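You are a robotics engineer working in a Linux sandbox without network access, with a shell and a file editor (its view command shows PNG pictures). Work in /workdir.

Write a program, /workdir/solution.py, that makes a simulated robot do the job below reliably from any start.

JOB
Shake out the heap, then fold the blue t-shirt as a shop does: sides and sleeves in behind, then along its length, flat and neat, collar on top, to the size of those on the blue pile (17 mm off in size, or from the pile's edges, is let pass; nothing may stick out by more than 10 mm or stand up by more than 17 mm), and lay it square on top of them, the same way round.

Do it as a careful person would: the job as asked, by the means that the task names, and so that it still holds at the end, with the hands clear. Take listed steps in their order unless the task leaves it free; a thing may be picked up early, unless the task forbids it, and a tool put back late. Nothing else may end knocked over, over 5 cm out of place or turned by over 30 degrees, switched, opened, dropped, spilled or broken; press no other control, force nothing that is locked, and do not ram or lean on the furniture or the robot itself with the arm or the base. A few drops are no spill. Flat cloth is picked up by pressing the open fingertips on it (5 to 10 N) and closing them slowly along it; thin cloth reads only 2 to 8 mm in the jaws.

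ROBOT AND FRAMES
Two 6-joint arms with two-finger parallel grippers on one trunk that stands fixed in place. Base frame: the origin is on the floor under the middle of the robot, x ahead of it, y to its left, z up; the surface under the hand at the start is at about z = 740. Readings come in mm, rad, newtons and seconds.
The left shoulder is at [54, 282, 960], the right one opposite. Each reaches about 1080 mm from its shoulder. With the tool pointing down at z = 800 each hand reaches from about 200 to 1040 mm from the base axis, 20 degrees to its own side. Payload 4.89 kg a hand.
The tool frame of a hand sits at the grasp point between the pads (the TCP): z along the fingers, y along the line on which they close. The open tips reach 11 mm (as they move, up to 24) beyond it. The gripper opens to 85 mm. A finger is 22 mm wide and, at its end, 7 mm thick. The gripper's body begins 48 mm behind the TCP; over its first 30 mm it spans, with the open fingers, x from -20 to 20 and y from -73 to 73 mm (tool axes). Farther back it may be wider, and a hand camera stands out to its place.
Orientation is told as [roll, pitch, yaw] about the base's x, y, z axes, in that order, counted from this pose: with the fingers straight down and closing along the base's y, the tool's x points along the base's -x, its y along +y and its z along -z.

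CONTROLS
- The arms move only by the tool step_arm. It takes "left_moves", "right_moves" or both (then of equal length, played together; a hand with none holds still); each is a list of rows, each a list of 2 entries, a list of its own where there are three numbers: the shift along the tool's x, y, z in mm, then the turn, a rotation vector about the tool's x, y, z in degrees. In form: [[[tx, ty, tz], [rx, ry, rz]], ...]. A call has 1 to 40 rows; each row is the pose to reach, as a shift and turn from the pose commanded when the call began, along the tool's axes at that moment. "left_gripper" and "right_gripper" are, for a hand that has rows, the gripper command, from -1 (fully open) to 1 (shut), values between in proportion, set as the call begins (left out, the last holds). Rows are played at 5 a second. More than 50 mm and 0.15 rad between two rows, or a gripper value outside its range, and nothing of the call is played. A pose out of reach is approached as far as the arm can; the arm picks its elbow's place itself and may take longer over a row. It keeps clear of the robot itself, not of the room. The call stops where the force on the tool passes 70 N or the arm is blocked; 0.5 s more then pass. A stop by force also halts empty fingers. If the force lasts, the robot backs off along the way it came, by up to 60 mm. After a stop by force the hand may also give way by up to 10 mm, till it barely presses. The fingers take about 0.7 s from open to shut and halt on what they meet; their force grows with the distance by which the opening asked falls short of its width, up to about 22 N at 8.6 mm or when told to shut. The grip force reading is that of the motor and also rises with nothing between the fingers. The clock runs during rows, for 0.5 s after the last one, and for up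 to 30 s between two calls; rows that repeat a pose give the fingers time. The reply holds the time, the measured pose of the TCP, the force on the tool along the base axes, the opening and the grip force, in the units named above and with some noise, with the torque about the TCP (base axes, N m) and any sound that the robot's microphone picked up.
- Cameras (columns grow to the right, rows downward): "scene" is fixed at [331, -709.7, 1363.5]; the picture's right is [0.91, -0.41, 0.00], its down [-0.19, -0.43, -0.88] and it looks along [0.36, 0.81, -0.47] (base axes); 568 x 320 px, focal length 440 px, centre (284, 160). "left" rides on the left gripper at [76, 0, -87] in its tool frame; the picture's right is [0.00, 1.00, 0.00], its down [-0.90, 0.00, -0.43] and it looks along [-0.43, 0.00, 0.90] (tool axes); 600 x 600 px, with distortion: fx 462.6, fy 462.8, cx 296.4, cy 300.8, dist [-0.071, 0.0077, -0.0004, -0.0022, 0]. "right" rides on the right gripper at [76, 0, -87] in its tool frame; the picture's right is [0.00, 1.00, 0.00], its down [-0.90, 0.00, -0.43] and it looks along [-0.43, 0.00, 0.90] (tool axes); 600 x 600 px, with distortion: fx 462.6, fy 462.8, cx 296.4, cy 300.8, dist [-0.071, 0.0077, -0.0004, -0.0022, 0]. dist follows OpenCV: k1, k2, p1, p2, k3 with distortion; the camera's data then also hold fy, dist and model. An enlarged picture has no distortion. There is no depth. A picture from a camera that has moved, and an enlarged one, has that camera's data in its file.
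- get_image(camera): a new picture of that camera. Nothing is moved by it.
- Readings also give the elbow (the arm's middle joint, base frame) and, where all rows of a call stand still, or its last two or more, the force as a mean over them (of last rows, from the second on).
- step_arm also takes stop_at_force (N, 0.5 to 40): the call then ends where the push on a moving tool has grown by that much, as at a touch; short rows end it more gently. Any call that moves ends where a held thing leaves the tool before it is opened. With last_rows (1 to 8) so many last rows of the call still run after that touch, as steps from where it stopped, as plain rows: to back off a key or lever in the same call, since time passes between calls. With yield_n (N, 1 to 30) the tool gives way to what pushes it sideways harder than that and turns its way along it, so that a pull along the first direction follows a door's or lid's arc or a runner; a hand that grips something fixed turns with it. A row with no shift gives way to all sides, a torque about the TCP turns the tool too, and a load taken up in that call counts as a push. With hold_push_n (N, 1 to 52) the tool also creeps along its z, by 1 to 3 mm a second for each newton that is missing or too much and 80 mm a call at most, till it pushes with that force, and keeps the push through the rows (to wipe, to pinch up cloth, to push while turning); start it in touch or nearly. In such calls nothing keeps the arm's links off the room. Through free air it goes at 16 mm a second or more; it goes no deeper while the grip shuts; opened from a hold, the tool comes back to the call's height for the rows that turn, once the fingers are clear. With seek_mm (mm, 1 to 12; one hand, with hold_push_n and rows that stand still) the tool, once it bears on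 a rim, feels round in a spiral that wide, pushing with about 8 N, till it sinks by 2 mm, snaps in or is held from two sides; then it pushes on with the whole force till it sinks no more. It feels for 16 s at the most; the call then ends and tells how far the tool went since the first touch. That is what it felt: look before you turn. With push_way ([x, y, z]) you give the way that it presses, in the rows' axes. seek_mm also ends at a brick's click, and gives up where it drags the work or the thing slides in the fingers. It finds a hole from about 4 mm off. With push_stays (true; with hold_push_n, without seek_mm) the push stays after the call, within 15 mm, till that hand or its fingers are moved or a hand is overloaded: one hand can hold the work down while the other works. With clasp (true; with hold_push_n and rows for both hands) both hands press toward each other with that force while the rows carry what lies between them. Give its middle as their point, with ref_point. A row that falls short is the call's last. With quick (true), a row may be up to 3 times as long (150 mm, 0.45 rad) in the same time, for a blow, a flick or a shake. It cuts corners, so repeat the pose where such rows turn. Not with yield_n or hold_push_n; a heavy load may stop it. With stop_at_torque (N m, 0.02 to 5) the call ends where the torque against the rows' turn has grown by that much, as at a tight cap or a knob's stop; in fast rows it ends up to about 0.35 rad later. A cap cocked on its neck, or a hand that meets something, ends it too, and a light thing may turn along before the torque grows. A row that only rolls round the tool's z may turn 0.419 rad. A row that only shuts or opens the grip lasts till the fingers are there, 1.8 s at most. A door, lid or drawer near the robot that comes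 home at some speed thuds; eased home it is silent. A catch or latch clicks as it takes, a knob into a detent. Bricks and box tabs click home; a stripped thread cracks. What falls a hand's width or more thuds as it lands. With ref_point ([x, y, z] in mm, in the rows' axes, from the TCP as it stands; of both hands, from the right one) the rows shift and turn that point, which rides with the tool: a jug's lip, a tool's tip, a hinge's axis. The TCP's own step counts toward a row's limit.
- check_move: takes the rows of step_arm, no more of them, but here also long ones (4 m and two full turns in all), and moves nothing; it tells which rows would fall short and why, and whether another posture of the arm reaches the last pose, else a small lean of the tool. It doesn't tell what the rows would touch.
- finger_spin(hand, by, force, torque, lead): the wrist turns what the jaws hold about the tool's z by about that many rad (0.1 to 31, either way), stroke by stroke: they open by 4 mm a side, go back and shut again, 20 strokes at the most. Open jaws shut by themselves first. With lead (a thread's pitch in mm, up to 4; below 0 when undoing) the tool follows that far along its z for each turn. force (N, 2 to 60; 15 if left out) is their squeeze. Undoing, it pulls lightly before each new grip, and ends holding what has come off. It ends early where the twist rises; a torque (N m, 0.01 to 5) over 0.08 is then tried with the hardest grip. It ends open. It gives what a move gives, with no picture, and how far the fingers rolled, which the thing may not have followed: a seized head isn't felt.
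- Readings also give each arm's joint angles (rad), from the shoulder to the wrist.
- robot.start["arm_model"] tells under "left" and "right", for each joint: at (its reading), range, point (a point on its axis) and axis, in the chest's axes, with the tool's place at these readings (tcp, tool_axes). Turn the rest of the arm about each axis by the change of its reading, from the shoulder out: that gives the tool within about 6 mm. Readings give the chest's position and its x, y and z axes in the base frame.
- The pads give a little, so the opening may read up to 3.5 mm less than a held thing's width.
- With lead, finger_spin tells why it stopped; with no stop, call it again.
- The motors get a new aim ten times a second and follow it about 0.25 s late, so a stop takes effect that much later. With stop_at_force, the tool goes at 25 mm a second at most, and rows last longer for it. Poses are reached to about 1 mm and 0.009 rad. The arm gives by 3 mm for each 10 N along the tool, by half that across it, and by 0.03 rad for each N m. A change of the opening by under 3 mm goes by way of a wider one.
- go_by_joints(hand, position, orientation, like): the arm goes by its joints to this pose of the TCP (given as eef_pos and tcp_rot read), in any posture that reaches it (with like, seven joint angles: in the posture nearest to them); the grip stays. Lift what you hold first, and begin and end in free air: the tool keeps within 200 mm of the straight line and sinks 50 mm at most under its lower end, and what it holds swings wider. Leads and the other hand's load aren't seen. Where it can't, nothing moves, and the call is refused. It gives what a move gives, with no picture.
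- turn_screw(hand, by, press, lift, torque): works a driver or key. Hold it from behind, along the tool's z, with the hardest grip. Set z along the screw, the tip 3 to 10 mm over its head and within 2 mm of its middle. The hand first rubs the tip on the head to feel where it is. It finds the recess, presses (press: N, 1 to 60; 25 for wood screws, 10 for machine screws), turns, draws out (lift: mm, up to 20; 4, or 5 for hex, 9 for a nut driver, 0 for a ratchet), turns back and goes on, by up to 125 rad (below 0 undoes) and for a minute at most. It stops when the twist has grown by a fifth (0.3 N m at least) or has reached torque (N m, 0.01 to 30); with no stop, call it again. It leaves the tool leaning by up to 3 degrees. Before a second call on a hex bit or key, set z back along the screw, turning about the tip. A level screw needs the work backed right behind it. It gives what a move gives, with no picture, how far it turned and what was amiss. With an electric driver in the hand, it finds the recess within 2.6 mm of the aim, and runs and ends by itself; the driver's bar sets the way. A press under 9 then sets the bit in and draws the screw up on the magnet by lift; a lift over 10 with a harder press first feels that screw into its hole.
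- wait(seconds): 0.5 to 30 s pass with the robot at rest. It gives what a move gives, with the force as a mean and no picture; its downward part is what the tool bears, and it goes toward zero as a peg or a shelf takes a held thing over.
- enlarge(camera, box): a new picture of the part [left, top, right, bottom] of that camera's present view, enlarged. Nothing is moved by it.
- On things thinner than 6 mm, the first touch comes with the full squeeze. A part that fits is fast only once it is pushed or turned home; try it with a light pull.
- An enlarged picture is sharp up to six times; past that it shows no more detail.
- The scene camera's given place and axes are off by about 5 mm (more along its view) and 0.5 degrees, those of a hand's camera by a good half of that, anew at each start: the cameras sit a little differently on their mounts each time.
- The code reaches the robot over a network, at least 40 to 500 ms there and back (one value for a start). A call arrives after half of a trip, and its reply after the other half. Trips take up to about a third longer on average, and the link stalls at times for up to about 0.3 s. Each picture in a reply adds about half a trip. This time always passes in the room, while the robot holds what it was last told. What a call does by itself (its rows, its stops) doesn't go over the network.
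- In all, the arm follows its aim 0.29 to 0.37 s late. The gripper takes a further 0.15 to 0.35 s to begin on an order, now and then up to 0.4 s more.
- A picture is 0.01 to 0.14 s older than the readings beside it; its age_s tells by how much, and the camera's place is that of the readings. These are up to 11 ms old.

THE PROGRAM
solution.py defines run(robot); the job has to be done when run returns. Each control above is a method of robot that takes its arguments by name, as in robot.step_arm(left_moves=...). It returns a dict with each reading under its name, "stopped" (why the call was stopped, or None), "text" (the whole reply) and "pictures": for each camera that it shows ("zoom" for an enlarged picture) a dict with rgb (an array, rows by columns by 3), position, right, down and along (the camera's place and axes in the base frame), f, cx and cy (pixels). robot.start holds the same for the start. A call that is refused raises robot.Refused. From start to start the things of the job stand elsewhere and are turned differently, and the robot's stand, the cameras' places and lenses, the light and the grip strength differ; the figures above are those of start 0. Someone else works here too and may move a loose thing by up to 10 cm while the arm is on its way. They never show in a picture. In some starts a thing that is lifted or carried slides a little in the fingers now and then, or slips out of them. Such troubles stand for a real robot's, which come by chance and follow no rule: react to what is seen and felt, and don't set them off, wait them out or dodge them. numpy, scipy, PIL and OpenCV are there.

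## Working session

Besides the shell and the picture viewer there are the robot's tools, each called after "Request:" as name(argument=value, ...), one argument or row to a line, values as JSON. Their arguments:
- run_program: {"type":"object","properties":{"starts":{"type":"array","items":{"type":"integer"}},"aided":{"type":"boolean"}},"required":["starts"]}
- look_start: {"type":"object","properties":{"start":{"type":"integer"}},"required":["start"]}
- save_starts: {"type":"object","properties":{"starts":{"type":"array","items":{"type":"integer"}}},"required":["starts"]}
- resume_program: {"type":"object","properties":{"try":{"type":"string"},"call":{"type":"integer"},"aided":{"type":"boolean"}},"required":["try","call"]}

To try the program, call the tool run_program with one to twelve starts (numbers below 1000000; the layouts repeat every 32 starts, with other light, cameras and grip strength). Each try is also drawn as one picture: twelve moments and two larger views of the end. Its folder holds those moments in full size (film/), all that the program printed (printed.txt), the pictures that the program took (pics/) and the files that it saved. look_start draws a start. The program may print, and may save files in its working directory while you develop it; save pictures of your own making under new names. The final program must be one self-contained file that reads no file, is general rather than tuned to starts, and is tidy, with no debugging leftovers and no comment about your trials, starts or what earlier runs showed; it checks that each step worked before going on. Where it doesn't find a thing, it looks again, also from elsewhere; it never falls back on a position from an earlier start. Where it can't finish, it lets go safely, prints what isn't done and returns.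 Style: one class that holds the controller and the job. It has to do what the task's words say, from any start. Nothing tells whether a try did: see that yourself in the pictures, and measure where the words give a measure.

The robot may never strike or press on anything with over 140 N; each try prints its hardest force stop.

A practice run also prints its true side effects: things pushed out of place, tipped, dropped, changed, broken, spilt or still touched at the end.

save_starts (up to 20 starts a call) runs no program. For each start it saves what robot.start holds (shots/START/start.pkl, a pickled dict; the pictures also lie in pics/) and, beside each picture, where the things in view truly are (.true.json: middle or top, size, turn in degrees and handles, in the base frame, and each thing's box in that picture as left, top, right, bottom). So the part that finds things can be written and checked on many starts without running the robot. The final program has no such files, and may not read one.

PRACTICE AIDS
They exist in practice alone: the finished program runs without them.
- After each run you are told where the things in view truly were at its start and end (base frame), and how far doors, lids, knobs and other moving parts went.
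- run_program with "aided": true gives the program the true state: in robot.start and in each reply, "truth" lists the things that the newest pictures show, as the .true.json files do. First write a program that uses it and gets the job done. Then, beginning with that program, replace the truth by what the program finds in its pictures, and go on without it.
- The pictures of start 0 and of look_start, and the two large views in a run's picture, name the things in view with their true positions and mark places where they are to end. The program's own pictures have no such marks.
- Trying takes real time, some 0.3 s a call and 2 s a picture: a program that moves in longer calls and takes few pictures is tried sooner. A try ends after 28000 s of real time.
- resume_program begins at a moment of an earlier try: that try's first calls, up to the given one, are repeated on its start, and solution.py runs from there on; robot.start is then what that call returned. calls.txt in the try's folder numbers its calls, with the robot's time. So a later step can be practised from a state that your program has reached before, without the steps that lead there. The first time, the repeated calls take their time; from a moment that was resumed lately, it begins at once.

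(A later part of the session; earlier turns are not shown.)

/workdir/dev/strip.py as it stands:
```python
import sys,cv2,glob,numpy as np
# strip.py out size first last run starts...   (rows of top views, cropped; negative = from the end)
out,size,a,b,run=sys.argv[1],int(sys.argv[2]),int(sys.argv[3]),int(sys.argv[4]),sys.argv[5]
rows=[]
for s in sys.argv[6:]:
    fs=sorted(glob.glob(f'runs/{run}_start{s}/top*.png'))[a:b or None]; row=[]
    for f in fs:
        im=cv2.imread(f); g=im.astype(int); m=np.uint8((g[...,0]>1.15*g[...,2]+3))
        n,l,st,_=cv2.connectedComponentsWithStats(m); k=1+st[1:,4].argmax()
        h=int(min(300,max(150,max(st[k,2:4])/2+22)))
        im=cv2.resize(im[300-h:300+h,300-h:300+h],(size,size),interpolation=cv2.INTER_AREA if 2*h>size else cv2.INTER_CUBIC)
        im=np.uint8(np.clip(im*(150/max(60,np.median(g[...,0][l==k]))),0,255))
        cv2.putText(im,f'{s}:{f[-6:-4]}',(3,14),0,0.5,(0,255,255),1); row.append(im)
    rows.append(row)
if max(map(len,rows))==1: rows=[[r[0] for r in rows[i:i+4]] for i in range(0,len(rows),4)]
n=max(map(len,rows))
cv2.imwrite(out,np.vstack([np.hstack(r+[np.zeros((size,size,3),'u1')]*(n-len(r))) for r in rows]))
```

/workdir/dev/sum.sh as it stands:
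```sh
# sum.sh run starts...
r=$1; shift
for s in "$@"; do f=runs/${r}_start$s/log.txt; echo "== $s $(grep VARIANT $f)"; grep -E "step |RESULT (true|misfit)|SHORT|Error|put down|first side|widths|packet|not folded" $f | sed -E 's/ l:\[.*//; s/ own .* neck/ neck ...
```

Request:
run_program(
  starts=[69,71,79,73,78,77,66,10,70,40,11,12],
  aided=true,
)

```text
start 69: the program ran to its end; ended at 402 s after 188 calls; force stops 0; side effects: none; picture: runs/024_start69/film.png
truly, at the start (base frame, mm): blue t-shirt middle [705.0, 296.0, 768.0], its own corners (two of the hem, then the upper outer ends) [[640.0, 302.0, 742.0], [685.0, 222.0, 742.0], [720.0, 201.0, 741.0], [646.0, 369.0, 741.0]], the middle of its top edge [807.0, 295.0, 742.0], 20% lying open; threaded spindle middle [394.0, 550.0, 796.0], turned 90.0 degrees; press crank middle [484.0, 526.0, 765.0], turned -90.0 degrees; brass press cap middle [574.0, 525.0, 757.0], turned 90.0 degrees; three-legged press stand middle [588.0, 675.0, 787.0], turned -90.0 degrees; wide-holed die middle [394.0, 629.0, 763.0], turned 90.0 degrees; steel piston middle [659.0, 530.0, 755.0], turned 90.0 degrees; wooden die board middle [394.0, 675.0, 758.0], turned -90.0 degrees; fine-holed die middle [394.0, 711.0, 763.0], turned 90.0 degrees; brass thumb nut middle [474.0, 735.0, 747.0], turned 90.0 degrees; folded blue t-shirt middle [424.0, 197.0, 771.0], turned -73.0 degrees; folded blue t-shirt middle [433.0, 208.0, 750.0], turned -75.0 degrees; red tea towel middle [809.0, 8.0, 760.0], its own corners [[735.0, -2.0, 741.0], [830.0, -105.0, 741.0], [864.0, 75.0, 767.0], [818.0, 154.0, 741.0]], 19% lying open; small steel saucer middle [509.0, 830.0, 745.0], turned 90.0 degrees; leaflet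 middle [833.0, 675.0, 873.0], turned -90.0 degrees
truly, at the end (base frame, mm): blue t-shirt middle [414.0, 196.0, 794.0], its own corners (two of the hem, then the upper outer ends) [[493.0, 277.0, 788.0], [515.0, 193.0, 799.0], [419.0, 250.0, 799.0], [453.0, 162.0, 790.0]], the middle of its top edge [522.0, 230.0, 783.0], 28% lying open; threaded spindle middle [394.0, 550.0, 796.0], turned 90.0 degrees; press crank middle [484.0, 526.0, 765.0], turned -90.0 degrees; white sock middle [432.0, -581.0, 748.0], its own corners (two of the hem, then the upper outer ends) [[345.0, -679.0, 751.0], [481.0, -616.0, 749.0], [491.0, -457.0, 750.0], [440.0, -457.0, 751.0]], the middle of its top edge [417.0, -592.0, 748.0], 100% lying open; wide-holed die middle [394.0, 629.0, 763.0], turned 90.0 degrees; cream laundry tray middle [479.0, -572.0, 757.0], turned -90.0 degrees; white sock middle [557.0, -581.0, 748.0], its own corners (two of the hem, then the upper outer ends) [[470.0, -678.0, 751.0], [607.0, -615.0, 749.0], [616.0, -457.0, 749.0], [565.0, -457.0, 751.0]], the middle of its top edge [543.0, -592.0, 748.0], 100% lying open

start 71: the program ran to its end; ended at 385 s after 146 calls; force stops 0; side effects: none; picture: runs/024_start71/film.png
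truly, at the start (base frame, mm): blue t-shirt middle [678.0, 44.0, 768.0], its own corners (two of the hem, then the upper outer ends) [[615.0, 62.0, 742.0], [644.0, -25.0, 742.0], [674.0, -52.0, 741.0], [634.0, 126.0, 741.0]], the middle of its top edge [778.0, 24.0, 742.0], 20% lying open; three-legged press stand middle [538.0, 425.0, 787.0], turned -90.0 degrees; brass press cap middle [524.0, 275.0, 757.0], turned 90.0 degrees; steel piston middle [609.0, 280.0, 755.0], turned 90.0 degrees; leaflet middle [783.0, 425.0, 873.0], turned -90.0 degrees; press crank middle [434.0, 276.0, 765.0], turned -90.0 degrees; folded blue t-shirt middle [377.0, -8.0, 771.0], turned -80.0 degrees; red tea towel middle [759.0, -242.0, 760.0], its own corners [[685.0, -252.0, 741.0], [780.0, -355.0, 741.0], [814.0, -175.0, 767.0], [768.0, -96.0, 741.0]], 19% lying open; brass thumb nut middle [424.0, 485.0, 747.0], turned 90.0 degrees; folded blue t-shirt middle [388.0, 4.0, 750.0], turned -83.0 degrees; rice dough roll middle [459.0, 580.0, 771.0], turned 90.0 degrees; small steel saucer middle [459.0, 580.0, 745.0], turned 90.0 degrees
truly, at the end (base frame, mm): blue t-shirt middle [571.0, -349.0, 762.0], its own corners (two of the hem, then the upper outer ends) [[468.0, -367.0, 742.0], [594.0, -440.0, 767.0], [532.0, -332.0, 760.0], [589.0, -368.0, 784.0]], the middle of its top edge [560.0, -420.0, 742.0], 20% lying open

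start 79: the program ran to its end; ended at 281 s after 134 calls; force stops 0; side effects: none; picture: runs/024_start79/film.png
truly, at the start (base frame, mm): blue t-shirt middle [733.0, 114.0, 768.0], its own corners (two of the hem, then the upper outer ends) [[669.0, 129.0, 742.0], [701.0, 43.0, 742.0], [732.0, 17.0, 741.0], [686.0, 194.0, 741.0]], the middle of its top edge [833.0, 97.0, 742.0], 20% lying open; brass press cap middle [574.0, 325.0, 757.0], turned 90.0 degrees; press crank middle [484.0, 326.0, 765.0], turned -90.0 degrees; steel piston middle [659.0, 330.0, 755.0], turned 90.0 degrees; three-legged press stand middle [588.0, 475.0, 787.0], turned -90.0 degrees; threaded spindle middle [394.0, 350.0, 796.0], turned 90.0 degrees; folded blue t-shirt middle [436.0, -43.0, 771.0], turned -89.0 degrees; folded blue t-shirt middle [446.0, -39.0, 750.0], turned -92.0 degrees; wide-holed die middle [394.0, 429.0, 763.0], turned 90.0 degrees; leaflet middle [833.0, 475.0, 873.0], turned -90.0 degrees; wooden die board middle [394.0, 475.0, 758.0], turned -90.0 degrees; brass thumb nut middle [474.0, 535.0, 747.0], turned 90.0 degrees; fine-holed die middle [394.0, 511.0, 763.0], turned 90.0 degrees; red tea towel middle [809.0, -192.0, 760.0], its own corners [[735.0, -202.0, 741.0], [830.0, -305.0, 741.0], [864.0, -125.0, 767.0], [818.0, -46.0, 741.0]], 19% lying open; rice dough roll middle [509.0, 630.0, 771.0], turned 90.0 degrees; star die middle [394.0, 593.0, 763.0], turned 90.0 degrees
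truly, at the end (base frame, mm): blue t-shirt middle [424.0, -37.0, 794.0], its own corners (two of the hem, then the upper outer ends) [[523.0, -1.0, 798.0], [514.0, -74.0, 791.0], [442.0, 16.0, 797.0], [455.0, -78.0, 791.0]], the middle of its top edge [538.0, -44.0, 783.0], 27% lying open; threaded spindle middle [394.0, 350.0, 796.0], turned 90.0 degrees; fine-holed die middle [394.0, 511.0, 763.0], turned 90.0 degrees; three-legged press stand middle [588.0, 475.0, 787.0], turned -90.0 degrees; wide-holed die middle [394.0, 429.0, 763.0], turned 90.0 degrees; star die middle [394.0, 593.0, 763.0], turned 90.0 degrees; wooden die board middle [394.0, 475.0, 758.0], turned -90.0 degrees; brass thumb nut middle [474.0, 535.0, 747.0], turned 90.0 degrees; rice dough roll middle [509.0, 630.0, 771.0], turned 90.0 degrees; tiffin fork middle [456.0, 768.0, 811.0], turned -90.0 degrees; small steel saucer middle [509.0, 630.0, 745.0], turned 90.0 degrees

start 73: the program ran to its end; ended at 349 s after 163 calls; force stops 1, the hardest at 70 N; side effects: none; picture: runs/024_start73/film.png
truly, at the start (base frame, mm): blue t-shirt middle [711.0, 397.0, 768.0], its own corners (two of the hem, then the upper outer ends) [[652.0, 425.0, 742.0], [665.0, 334.0, 742.0], [690.0, 302.0, 741.0], [682.0, 485.0, 741.0]], the middle of its top edge [806.0, 360.0, 742.0], 20% lying open; threaded spindle middle [394.0, 650.0, 796.0], turned 90.0 degrees; press crank middle [484.0, 626.0, 765.0], turned -90.0 degrees; wide-holed die middle [394.0, 729.0, 763.0], turned 90.0 degrees; wooden die board middle [394.0, 775.0, 758.0], turned -90.0 degrees; brass press cap middle [574.0, 625.0, 757.0], turned 90.0 degrees; fine-holed die middle [394.0, 811.0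, 763.0], turned 90.0 degrees; folded blue t-shirt middle [419.0, 328.0, 771.0], turned -80.0 degrees; three-legged press stand middle [588.0, 775.0, 787.0], turned -90.0 degrees; folded blue t-shirt middle [430.0, 340.0, 750.0], turned -83.0 degrees; brass thumb nut middle [474.0, 835.0, 747.0], turned 90.0 degrees; steel piston middle [659.0, 630.0, 755.0], turned 90.0 degrees; star die middle [394.0, 893.0, 763.0], turned 90.0 degrees; red tea towel middle [809.0, 108.0, 760.0], its own corners [[735.0, 98.0, 741.0], [830.0, -5.0, 741.0], [864.0, 175.0, 767.0], [818.0, 254.0, 741.0]], 19% lying open; rice dough roll middle [509.0, 930.0, 771.0], turned 90.0 degrees
truly, at the end (base frame, mm): blue t-shirt middle [483.0, -4.0, 747.0], its own corners (two of the hem, then the upper outer ends) [[641.0, 212.0, 748.0], [724.0, -84.0, 755.0], [459.0, -166.0, 741.0], [377.0, 146.0, 756.0]], the middle of its top edge [284.0, -54.0, 742.0], 87% lying open; threaded spindle middle [394.0, 650.0, 796.0], turned 90.0 degrees; white sock middle [432.0, -481.0, 748.0], its own corners (two of the hem, then the upper outer ends) [[345.0, -579.0, 751.0], [481.0, -516.0, 749.0], [491.0, -357.0, 750.0], [440.0, -357.0, 751.0]], the middle of its top edge [417.0, -492.0, 748.0], 100% lying open; cream laundry tray middle [479.0, -472.0, 757.0], turned -90.0 degrees; folded blue t-shirt middle [419.0, 333.0, 771.0], turned -84.0 degrees; press crank middle [484.0, 626.0, 765.0], turned -90.0 degrees; white sock middle [557.0, -481.0, 748.0], its own corners (two of the hem, then the upper outer ends) [[470.0, -578.0, 751.0], [607.0, -515.0, 749.0], [616.0, -357.0, 749.0], [565.0, -357.0, 751.0]], the middle of its top edge [543.0, -492.0, 748.0], 100% lying open; folded blue t-shirt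 middle [430.0, 340.0, 750.0], turned -83.0 degrees; brass press cap middle [574.0, 625.0, 757.0], turned 90.0 degrees

start 78: the program ran to its end; ended at 356 s after 175 calls; force stops 0; side effects: none; picture: runs/024_start78/film.png
truly, at the start (base frame, mm): blue t-shirt middle [755.0, 112.0, 768.0], its own corners (two of the hem, then the upper outer ends) [[693.0, 132.0, 742.0], [718.0, 44.0, 742.0], [748.0, 16.0, 741.0], [714.0, 196.0, 741.0]], the middle of its top edge [854.0, 89.0, 742.0], 21% lying open; threaded spindle middle [444.0, 350.0, 796.0], turned 90.0 degrees; brass press cap middle [624.0, 325.0, 757.0], turned 90.0 degrees; press crank middle [534.0, 326.0, 765.0], turned -90.0 degrees; three-legged press stand middle [638.0, 475.0, 787.0], turned -90.0 degrees; steel piston middle [709.0, 330.0, 755.0], turned 90.0 degrees; wide-holed die middle [444.0, 429.0, 763.0], turned 90.0 degrees; red tea towel middle [859.0, -192.0, 760.0], its own corners [[785.0, -202.0, 741.0], [880.0, -305.0, 741.0], [914.0, -125.0, 767.0], [868.0, -46.0, 741.0]], 19% lying open; folded blue t-shirt middle [474.0, 84.0, 771.0], turned -104.0 degrees; wooden die board middle [444.0, 475.0, 758.0], turned -90.0 degrees; fine-holed die middle [444.0, 511.0, 763.0], turned 90.0 degrees; folded blue t-shirt middle [484.0, 84.0, 750.0], turned -107.0 degrees; brass thumb nut middle [524.0, 535.0, 747.0], turned 90.0 degrees; leaflet middle [883.0, 475.0, 873.0], turned -90.0 degrees
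truly, at the end (base frame, mm): blue t-shirt middle [516.0, -270.0, 744.0], its own corners (two of the hem, then the upper outer ends) [[725.0, -84.0, 743.0], [757.0, -400.0, 747.0], [439.0, -516.0, 751.0], [404.0, -72.0, 741.0]], the middle of its top edge [322.0, -284.0, 742.0], 97% lying open; threaded spindle middle [444.0, 350.0, 796.0], turned 90.0 degrees; wooden die board middle [444.0, 475.0, 758.0], turned -90.0 degrees

start 77: the program ran to its end; ended at 321 s after 144 calls; force stops 0; side effects: none; picture: runs/024_start77/film.png
truly, at the start (base frame, mm): blue t-shirt middle [687.0, -16.0, 768.0], its own corners (two of the hem, then the upper outer ends) [[623.0, -2.0, 742.0], [656.0, -88.0, 742.0], [688.0, -113.0, 741.0], [638.0, 63.0, 741.0]], the middle of its top edge [788.0, -31.0, 742.0], 21% lying open; three-legged press stand middle [538.0, 375.0, 787.0], turned -90.0 degrees; leaflet middle [783.0, 375.0, 873.0], turned -90.0 degrees; steel piston middle [609.0, 230.0, 755.0], turned 90.0 degrees; brass press cap middle [524.0, 225.0, 757.0], turned 90.0 degrees; red tea towel middle [759.0, -292.0, 760.0], its own corners [[685.0, -302.0, 741.0], [780.0, -405.0, 741.0], [814.0, -225.0, 767.0], [768.0, -146.0, 741.0]], 19% lying open; rice dough roll middle [459.0, 530.0, 771.0], turned 90.0 degrees; small steel saucer middle [459.0, 530.0, 745.0], turned 90.0 degrees; folded blue t-shirt middle [378.0, -34.0, 771.0], turned -91.0 degrees; folded blue t-shirt middle [388.0, -32.0, 750.0], turned -93.0 degrees; yellow napkin middle [752.0, -577.0, 760.0], its own corners [[736.0, -508.0, 741.0], [795.0, -605.0, 741.0], [793.0, -666.0, 741.0], [668.0, -553.0, 741.0]], 23% lying open
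truly, at the end (base frame, mm): blue t-shirt middle [367.0, -31.0, 794.0], its own corners (two of the hem, then the upper outer ends) [[471.0, 26.0, 787.0], [458.0, -61.0, 792.0], [401.0, 19.0, 799.0], [405.0, -68.0, 796.0]], the middle of its top edge [478.0, -39.0, 783.0], 28% lying open

start 66: the program ran to its end; ended at 380 s after 173 calls; force stops 0; side effects: none; picture: runs/024_start66/film.png
truly, at the start (base frame, mm): blue t-shirt middle [785.0, -20.0, 768.0], its own corners (two of the hem, then the upper outer ends) [[724.0, 4.0, 742.0], [743.0, -85.0, 742.0], [771.0, -115.0, 741.0], [749.0, 67.0, 741.0]], the middle of its top edge [882.0, -51.0, 742.0], 20% lying open; threaded spindle middle [444.0, 200.0, 796.0], turned 90.0 degrees; folded blue t-shirt middle [462.0, -110.0, 771.0], turned -100.0 degrees; three-legged press stand middle [638.0, 325.0, 787.0], turned -90.0 degrees; folded blue t-shirt middle [472.0, -113.0, 750.0], turned -103.0 degrees; press crank middle [534.0, 176.0, 765.0], turned -90.0 degrees; brass press cap middle [624.0, 175.0, 757.0], turned 90.0 degrees; wide-holed die middle [444.0, 279.0, 763.0], turned 90.0 degrees; fine-holed die middle [444.0, 361.0, 763.0], turned 90.0 degrees; wooden die board middle [444.0, 325.0, 758.0], turned -90.0 degrees; steel piston middle [709.0, 180.0, 755.0], turned 90.0 degrees; brass thumb nut middle [524.0, 385.0, 747.0], turned 90.0 degrees; star die middle [444.0, 443.0, 763.0], turned 90.0 degrees; rice dough roll middle [559.0, 480.0, 771.0], turned 90.0 degrees; leaflet middle [883.0, 325.0, 873.0], turned -90.0 degrees; small steel saucer middle [559.0, 480.0, 745.0], turned 90.0 degrees
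truly, at the end (base frame, mm): blue t-shirt middle [547.0, -447.0, 744.0], its own corners (two of the hem, then the upper outer ends) [[730.0, -243.0, 742.0], [789.0, -557.0, 743.0], [479.0, -631.0, 741.0], [422.0, -314.0, 741.0]], the middle of its top edge [353.0, -482.0, 742.0], 92% lying open; tiffin fork middle [506.0, 618.0, 811.0], turned -90.0 degrees; star die middle [444.0, 443.0, 763.0], turned 90.0 degrees; rice dough roll middle [559.0, 480.0, 771.0], turned 90.0 degrees; fine-holed die middle [444.0, 361.0, 763.0], turned 90.0 degrees; wooden cutlery block middle [474.0, 620.0, 758.0], turned -90.0 degrees; small steel saucer middle [559.0, 480.0, 745.0], turned 90.0 degrees; brass thumb nut middle [524.0, 385.0, 747.0], turned 90.0 degrees

start 10: the program ran to its end; ended at 385 s after 173 calls; force stops 0; side effects: none; picture: runs/024_start10/film.png
truly, at the start (base frame, mm): blue t-shirt middle [668.0, 106.0, 768.0], its own corners (two of the hem, then the upper outer ends) [[603.0, 114.0, 742.0], [644.0, 32.0, 742.0], [678.0, 10.0, 741.0], [612.0, 180.0, 741.0]], the middle of its top edge [769.0, 101.0, 742.0], 20% lying open; red tea towel middle [759.0, -192.0, 760.0], its own corners [[685.0, -202.0, 741.0], [780.0, -305.0, 741.0], [814.0, -125.0, 767.0], [768.0, -46.0, 741.0]], 19% lying open; folded blue t-shirt middle [370.0, 79.0, 771.0], turned -87.0 degrees; brass press cap middle [524.0, 325.0, 757.0], turned 90.0 degrees; threaded spindle middle [344.0, 350.0, 796.0], turned 90.0 degrees; press crank middle [434.0, 326.0, 765.0], turned -90.0 degrees; folded blue t-shirt middle [382.0, 85.0, 750.0], turned -89.0 degrees; steel piston middle [609.0, 330.0, 755.0], turned 90.0 degrees; three-legged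 press stand middle [538.0, 475.0, 787.0], turned -90.0 degrees; wide-holed die middle [344.0, 429.0, 763.0], turned 90.0 degrees
truly, at the end (base frame, mm): blue t-shirt middle [419.0, -295.0, 744.0], its own corners (two of the hem, then the upper outer ends) [[600.0, -83.0, 744.0], [663.0, -395.0, 743.0], [366.0, -514.0, 741.0], [287.0, -112.0, 741.0]], the middle of its top edge [230.0, -346.0, 742.0], 95% lying open; threaded spindle middle [344.0, 350.0, 796.0], turned 90.0 degrees; wooden die board middle [344.0, 475.0, 758.0], turned -90.0 degrees; press crank middle [434.0, 326.0, 765.0], turned -90.0 degrees

start 70: the program ran to its end; ended at 442 s after 185 calls; force stops 0; side effects: none; picture: runs/024_start70/film.png
truly, at the start (base frame, mm): blue t-shirt middle [707.0, 97.0, 768.0], its own corners (two of the hem, then the upper outer ends) [[644.0, 115.0, 742.0], [673.0, 28.0, 742.0], [704.0, 1.0, 741.0], [663.0, 179.0, 741.0]], the middle of its top edge [807.0, 77.0, 742.0], 20% lying open; three-legged press stand middle [538.0, 475.0, 787.0], turned -90.0 degrees; brass press cap middle [524.0, 325.0, 757.0], turned 90.0 degrees; steel piston middle [609.0, 330.0, 755.0], turned 90.0 degrees; press crank middle [434.0, 326.0, 765.0], turned -90.0 degrees; threaded spindle middle [344.0, 350.0, 796.0], turned 90.0 degrees; red tea towel middle [759.0, -192.0, 760.0], its own corners [[685.0, -202.0, 741.0], [780.0, -305.0, 741.0], [814.0, -125.0, 767.0], [768.0, -46.0, 741.0]], 19% lying open; leaflet middle [783.0, 475.0, 873.0], turned -90.0 degrees; folded blue t-shirt middle [363.0, 32.0, 771.0], turned -89.0 degrees; folded blue t-shirt middle [373.0, 36.0, 750.0], turned -92.0 degrees; wide-holed die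 middle [344.0, 429.0, 763.0], turned 90.0 degrees; brass thumb nut middle [424.0, 535.0, 747.0], turned 90.0 degrees; wooden die board middle [344.0, 475.0, 758.0], turned -90.0 degrees
truly, at the end (base frame, mm): blue t-shirt middle [350.0, 40.0, 793.0], its own corners (two of the hem, then the upper outer ends) [[407.0, 97.0, 794.0], [409.0, -20.0, 791.0], [406.0, 71.0, 805.0], [405.0, 19.0, 786.0]], the middle of its top edge [470.0, 34.0, 783.0], 29% lying open; threaded spindle middle [344.0, 350.0, 796.0], turned 90.0 degrees; wide-holed die middle [344.0, 429.0, 763.0], turned 90.0 degrees; wooden die board middle [344.0, 475.0, 758.0], turned -90.0 degrees; press crank middle [434.0, 326.0, 765.0], turned -90.0 degrees

start 40: the program ran to its end; ended at 463 s after 201 calls; force stops 0; side effects: none; picture: runs/024_start40/film.png
truly, at the start (base frame, mm): blue t-shirt middle [740.0, 27.0, 768.0], its own corners (two of the hem, then the upper outer ends) [[677.0, 45.0, 742.0], [706.0, -42.0, 742.0], [736.0, -69.0, 741.0], [696.0, 109.0, 741.0]], the middle of its top edge [840.0, 7.0, 742.0], 20% lying open; three-legged press stand middle [638.0, 375.0, 787.0], turned -90.0 degrees; threaded spindle middle [444.0, 250.0, 796.0], turned 90.0 degrees; brass press cap middle [624.0, 225.0, 757.0], turned 90.0 degrees; press crank middle [534.0, 226.0, 765.0], turned -90.0 degrees; wide-holed die middle [444.0, 329.0, 763.0], turned 90.0 degrees; red tea towel middle [859.0, -292.0, 760.0], its own corners [[785.0, -302.0, 741.0], [880.0, -405.0, 741.0], [914.0, -225.0, 767.0], [868.0, -146.0, 741.0]], 19% lying open; steel piston middle [709.0, 230.0, 755.0], turned 90.0 degrees; brass thumb nut middle [524.0, 435.0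, 747.0], turned 90.0 degrees; fine-holed die middle [444.0, 411.0, 763.0], turned 90.0 degrees; wooden die board middle [444.0, 375.0, 758.0], turned -90.0 degrees; rice dough roll middle [559.0, 530.0, 771.0], turned 90.0 degrees; leaflet middle [883.0, 375.0, 873.0], turned -90.0 degrees; star die middle [444.0, 493.0, 763.0], turned 90.0 degrees; folded blue t-shirt middle [467.0, -58.0, 771.0], turned -97.0 degrees; small steel saucer middle [559.0, 530.0, 745.0], turned 90.0 degrees
truly, at the end (base frame, mm): blue t-shirt middle [463.0, -53.0, 795.0], its own corners (two of the hem, then the upper outer ends) [[577.0, -27.0, 788.0], [542.0, -92.0, 790.0], [495.0, 0.0, 796.0], [474.0, -95.0, 797.0]], the middle of its top edge [574.0, -63.0, 784.0], 27% lying open; wide-holed die middle [444.0, 329.0, 763.0], turned 90.0 degrees; wooden die board middle [444.0, 375.0, 758.0], turned -90.0 degrees; threaded spindle middle [444.0, 250.0, 796.0], turned 90.0 degrees

start 11: the program ran to its end; ended at 278 s after 136 calls; force stops 0; side effects: none; picture: runs/024_start11/film.png
truly, at the start (base frame, mm): blue t-shirt middle [734.0, -10.0, 768.0], its own corners (two of the hem, then the upper outer ends) [[669.0, 0.0, 742.0], [708.0, -83.0, 742.0], [741.0, -106.0, 741.0], [680.0, 66.0, 741.0]], the middle of its top edge [835.0, -18.0, 742.0], 20% lying open; threaded spindle middle [394.0, 250.0, 796.0], turned 90.0 degrees; brass press cap middle [574.0, 225.0, 757.0], turned 90.0 degrees; press crank middle [484.0, 226.0, 765.0], turned -90.0 degrees; steel piston middle [659.0, 230.0, 755.0], turned 90.0 degrees; three-legged press stand middle [588.0, 375.0, 787.0], turned -90.0 degrees; folded blue t-shirt middle [436.0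, -42.0, 771.0], turned -84.0 degrees; red tea towel middle [809.0, -292.0, 760.0], its own corners [[735.0, -302.0, 741.0], [830.0, -405.0, 741.0], [864.0, -225.0, 767.0], [818.0, -146.0, 741.0]], 19% lying open; wide-holed die middle [394.0, 329.0, 763.0], turned 90.0 degrees; folded blue t-shirt middle [448.0, -33.0, 750.0], turned -86.0 degrees; wooden die board middle [394.0, 375.0, 758.0], turned -90.0 degrees; fine-holed die middle [394.0, 411.0, 763.0], turned 90.0 degrees; brass thumb nut middle [474.0, 435.0, 747.0], turned 90.0 degrees; leaflet middle [833.0, 375.0, 873.0], turned -90.0 degrees
truly, at the end (base frame, mm): blue t-shirt middle [421.0, -38.0, 794.0], its own corners (two of the hem, then the upper outer ends) [[506.0, 50.0, 786.0], [496.0, -77.0, 791.0], [442.0, 7.0, 800.0], [463.0, -92.0, 801.0]], the middle of its top edge [541.0, -27.0, 783.0], 29% lying open

start 12: the program ran to its end; ended at 354 s after 167 calls; force stops 0; side effects: none; picture: runs/024_start12/film.png
truly, at the start (base frame, mm): blue t-shirt middle [738.0, 6.0, 768.0], its own corners (two of the hem, then the upper outer ends) [[680.0, 36.0, 742.0], [691.0, -56.0, 742.0], [716.0, -88.0, 741.0], [711.0, 95.0, 741.0]], the middle of its top edge [832.0, -33.0, 742.0], 20% lying open; leaflet middle [833.0, 375.0, 873.0], turned -90.0 degrees; three-legged press stand middle [588.0, 375.0, 787.0], turned -90.0 degrees; steel piston middle [659.0, 230.0, 755.0], turned 90.0 degrees; brass press cap middle [574.0, 225.0, 757.0], turned 90.0 degrees; red tea towel middle [809.0, -292.0, 760.0], its own corners [[735.0, -302.0, 741.0], [830.0, -405.0, 741.0], [864.0, -225.0, 767.0], [818.0, -146.0, 741.0]], 19% lying open; rice dough roll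 middle [509.0, 530.0, 771.0], turned 90.0 degrees; small steel saucer middle [509.0, 530.0, 745.0], turned 90.0 degrees; folded blue t-shirt middle [421.0, -27.0, 771.0], turned -86.0 degrees
truly, at the end (base frame, mm): blue t-shirt middle [405.0, -10.0, 795.0], its own corners (two of the hem, then the upper outer ends) [[497.0, 19.0, 788.0], [502.0, -50.0, 786.0], [441.0, 41.0, 801.0], [426.0, -51.0, 795.0]], the middle of its top edge [517.0, -3.0, 783.0], 27% lying open; tiffin fork middle [456.0, 668.0, 811.0], turned -90.0 degrees; rice dough roll middle [509.0, 530.0, 771.0], turned 90.0 degrees; star die middle [394.0, 493.0, 763.0], turned 90.0 degrees; fine-holed die middle [394.0, 411.0, 763.0], turned 90.0 degrees; brass thumb nut middle [474.0, 435.0, 747.0], turned 90.0 degrees; three-legged press stand middle [588.0, 375.0, 787.0], turned -90.0 degrees; small steel saucer middle [509.0, 530.0, 745.0], turned 90.0 degrees; wide-holed die middle [394.0, 329.0, 763.0], turned 90.0 degrees; wooden die board middle [394.0, 375.0, 758.0], turned -90.0 degrees; threaded spindle middle [394.0, 250.0, 796.0], turned 90.0 degrees; wooden cutlery block middle [424.0, 670.0, 758.0], turned -90.0 degrees
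```

```bash
cd /workdir; bash dev/sum.sh 024 69 71 79 73 78 77 66 10 70 40 11 12; python3 dev/strip.py view/m.png 166 2 14 024 69 71 73 78 66 10; python3 dev/strip.py view/n.png 166 2 14 024 79 77 70 40 11 12
```

```text
== 69 VARIANT brush 0
 60s c24 tips; 92s c39 hem; 118s c52 sleeves; 151s c67 shoulders; 184s c83 sleeves; 219s c98 shoulders; 254s c116 sleeves; first side [86.2 87.0] 4.0; widths [168.3 189.7] 7.3; packet 214.2 219.8 214.2 width 188.6 3.4 0.9; RESULT true top 33.0 corners [[-108, 78], [-95, -92], [101, -83], [71, 110]] neck [103, 3]; RESULT misfit [ 5.0 -3.5] 1.0 13.8;
== 71 VARIANT brush 0
 78s c25 tips; 121s c41 hem; 150s c54 sleeves; 191s c70 shoulders; first side [81.2 90.1] 3.9; widths [165.2 189.8] 6.8; packet 209.7 209.7 234.5 width 187.6 6.0 0.7; 313s c119 again; 364s c137 tips;The shirt is not folded and on the pile: time.;
== 79 VARIANT brush 22
 52s c22 tips; 83s c37 hem; 107s c50 sleeves; 141s c65 shoulders; first side [87.2 98.3] 3.6; widths [169.9 187.9 ] 5.9; packet 219.1 219.1 227.2 width 189.0 1.3 0.8; RESULT true top 36.0 corners [[-108, 85], [-107, -83], [88, -91], [93, 90]] neck [101, -5]; RESULT misfit [-2.7 -0.3] -1.5 7.8;
== 73 VARIANT brush 22
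 59s c24 tips; 92s c40 hem; 124s c55 sleeves; 156s c70 hem; 192s c85 sleeves; 224s c100 hem; 256s c116 sleeves; SHORT c 126 stopped in row 1 (left hand): the force on the tool passed its limit at 70 N (the readings are from after the stop); the commanded pose is now the measure; 302s c138 tips; 335s c154 hem;The shirt is not folded and on the pile: time.;
== 78 VARIANT brush 22
 56s c24 tips; 88s c40 hem; 116s c53 sleeves; 147s c69 hem; 170s c82 sleeves; 202s c98 hem; 232s c113 sleeves; 272s c131 shoulders; 302s c148 sleeves; 334s c163 shoulders;The shirt is not folded and on the pile: time.;[334s r3064 c163] put down;
== 77 VARIANT brush 0
 57s c24 tips; 102s c41 hem; 135s c56 sleeves; 170s c72 shoulders; first side [81.1 94.5 ] 4.0; widths [166.9 188.4] 4.8; SHORT c 114 None ['left hand out of reach, approached as far as the arm can: row 6 (row 6: the arm would meet the other arm; short by 4.0 mm and 0.0 rad)']; SHORT c 115 stopped in row 2 (left hand): the arm was blocked (arm near the other arm); the commanded pose is now the measured one ; packet 208.6 208.6 225.4 width 186.8 4.4 0.8; RESULT true top 34.0 corners [[-105, 86], [-105, -83], [95, -93], [87, 102]] neck [100, -3]; RESULT misfit [-0.0 0.6] -0.0 7.4;
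== 66 VARIANT brush 22
 51s c22 tips; 89s c38 hem; 118s c51 sleeves; 153s c67 hem; 180s c80 sleeves; 214s c96 hem; 246s c111 sleeves; 286s c130 tips; 329s c147 shoulders; 364s c164 hem;The shirt is not folded and on the pile: time.;
== 10 VARIANT brush 22
 67s c25 tips; 100s c40 hem; 127s c53 sleeves; 160s c68 hem; 188s c83 sleeves; 224s c99 shoulders; 256s c114 sleeves; 292s c130 hem; 324s c145 sleeves; 359s c161 shoulders;The shirt is not folded and on the pile: time.;[359s r3158 c161] put down;
== 70 VARIANT brush 0
 65s c23 tips; 105s c40 hem; 131s c53 sleeves; 169s c68 shoulders; first side [88.6 97.7] 6.0; widths [159.8 184.1] 7.1; packet 233.7 237.2 233.7 width 188.1 3.9 0.8; RESULT true top 33.0 corners [[-111, 82], [-114, -88], [100, -110], [109, 63]] neck [116, -21]; RESULT misfit [ 9.2 -15.0] -5.1 22.5; RESULT true top 34.0 corners [[-117, 100], [-116, -75], [81, -99], [87, 94]] neck [100, -3]; RESULT misfit [-14.2 5.5] -3.1 15.5; RESULT true top 33.0 corners [[-110, 93], [-111, -84], [84, -108], [96, 86]] neck [105, -11]; RESULT misfit [-6.3 -3.5] -4.6 21.1; 424s c176 again;The shirt is not folded and on the pile: time.;
== 40 VARIANT brush 22
 61s c24 tips; 96s c40 hem; 122s c53 sleeves; 159s c68 shoulders; 197s c83 shoulders; 234s c100 hem; 268s c115 sleeves; 306s c130 shoulders; first side [97.9 97.6] 6.3; widths [156.8 179.5] 6.6; packet 214.3 226.0 214.3 width 187.1 1.7 0.8; RESULT true top 34.0 corners [[-104, -84], [101, -82], [112, 85], [-93, 90]] neck [108, 8]; RESULT misfit [7.1 3.0] -0.2 7.1;
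== 11 VARIANT brush 22
 54s c23 tips; 87s c39 hem; 110s c52 sleeves; 144s c67 shoulders; first side [93.7 93.3] 4.8; widths [168.1 182.5] 6.0; packet 220.7 220.7 222.0 width 192.4 2.3 0.9; RESULT true top 35.0 corners [[-111, 84], [-106, -85], [103, -83], [97, 91]] neck [106, 4]; RESULT misfit [3.3 5.3] 1.1 17.1;
== 12 VARIANT brush 0
 55s c24 tips; 88s c39 hem; 111s c52 sleeves; 146s c67 shoulders; 176s c82 sleeves; 209s c97 shoulders; first side [ 90.1 103.7] 8.7; widths [166.8 188.8] 9.3; packet 217.4 222.8 217.4 width 189.3 2.4 0.9; RESULT true top 40.0 corners [[-110, 88], [-107, -77], [90, -83], [75, 98]] neck [95, 15]; RESULT misfit [-5.5 2.9] 1.3 7.1;
```

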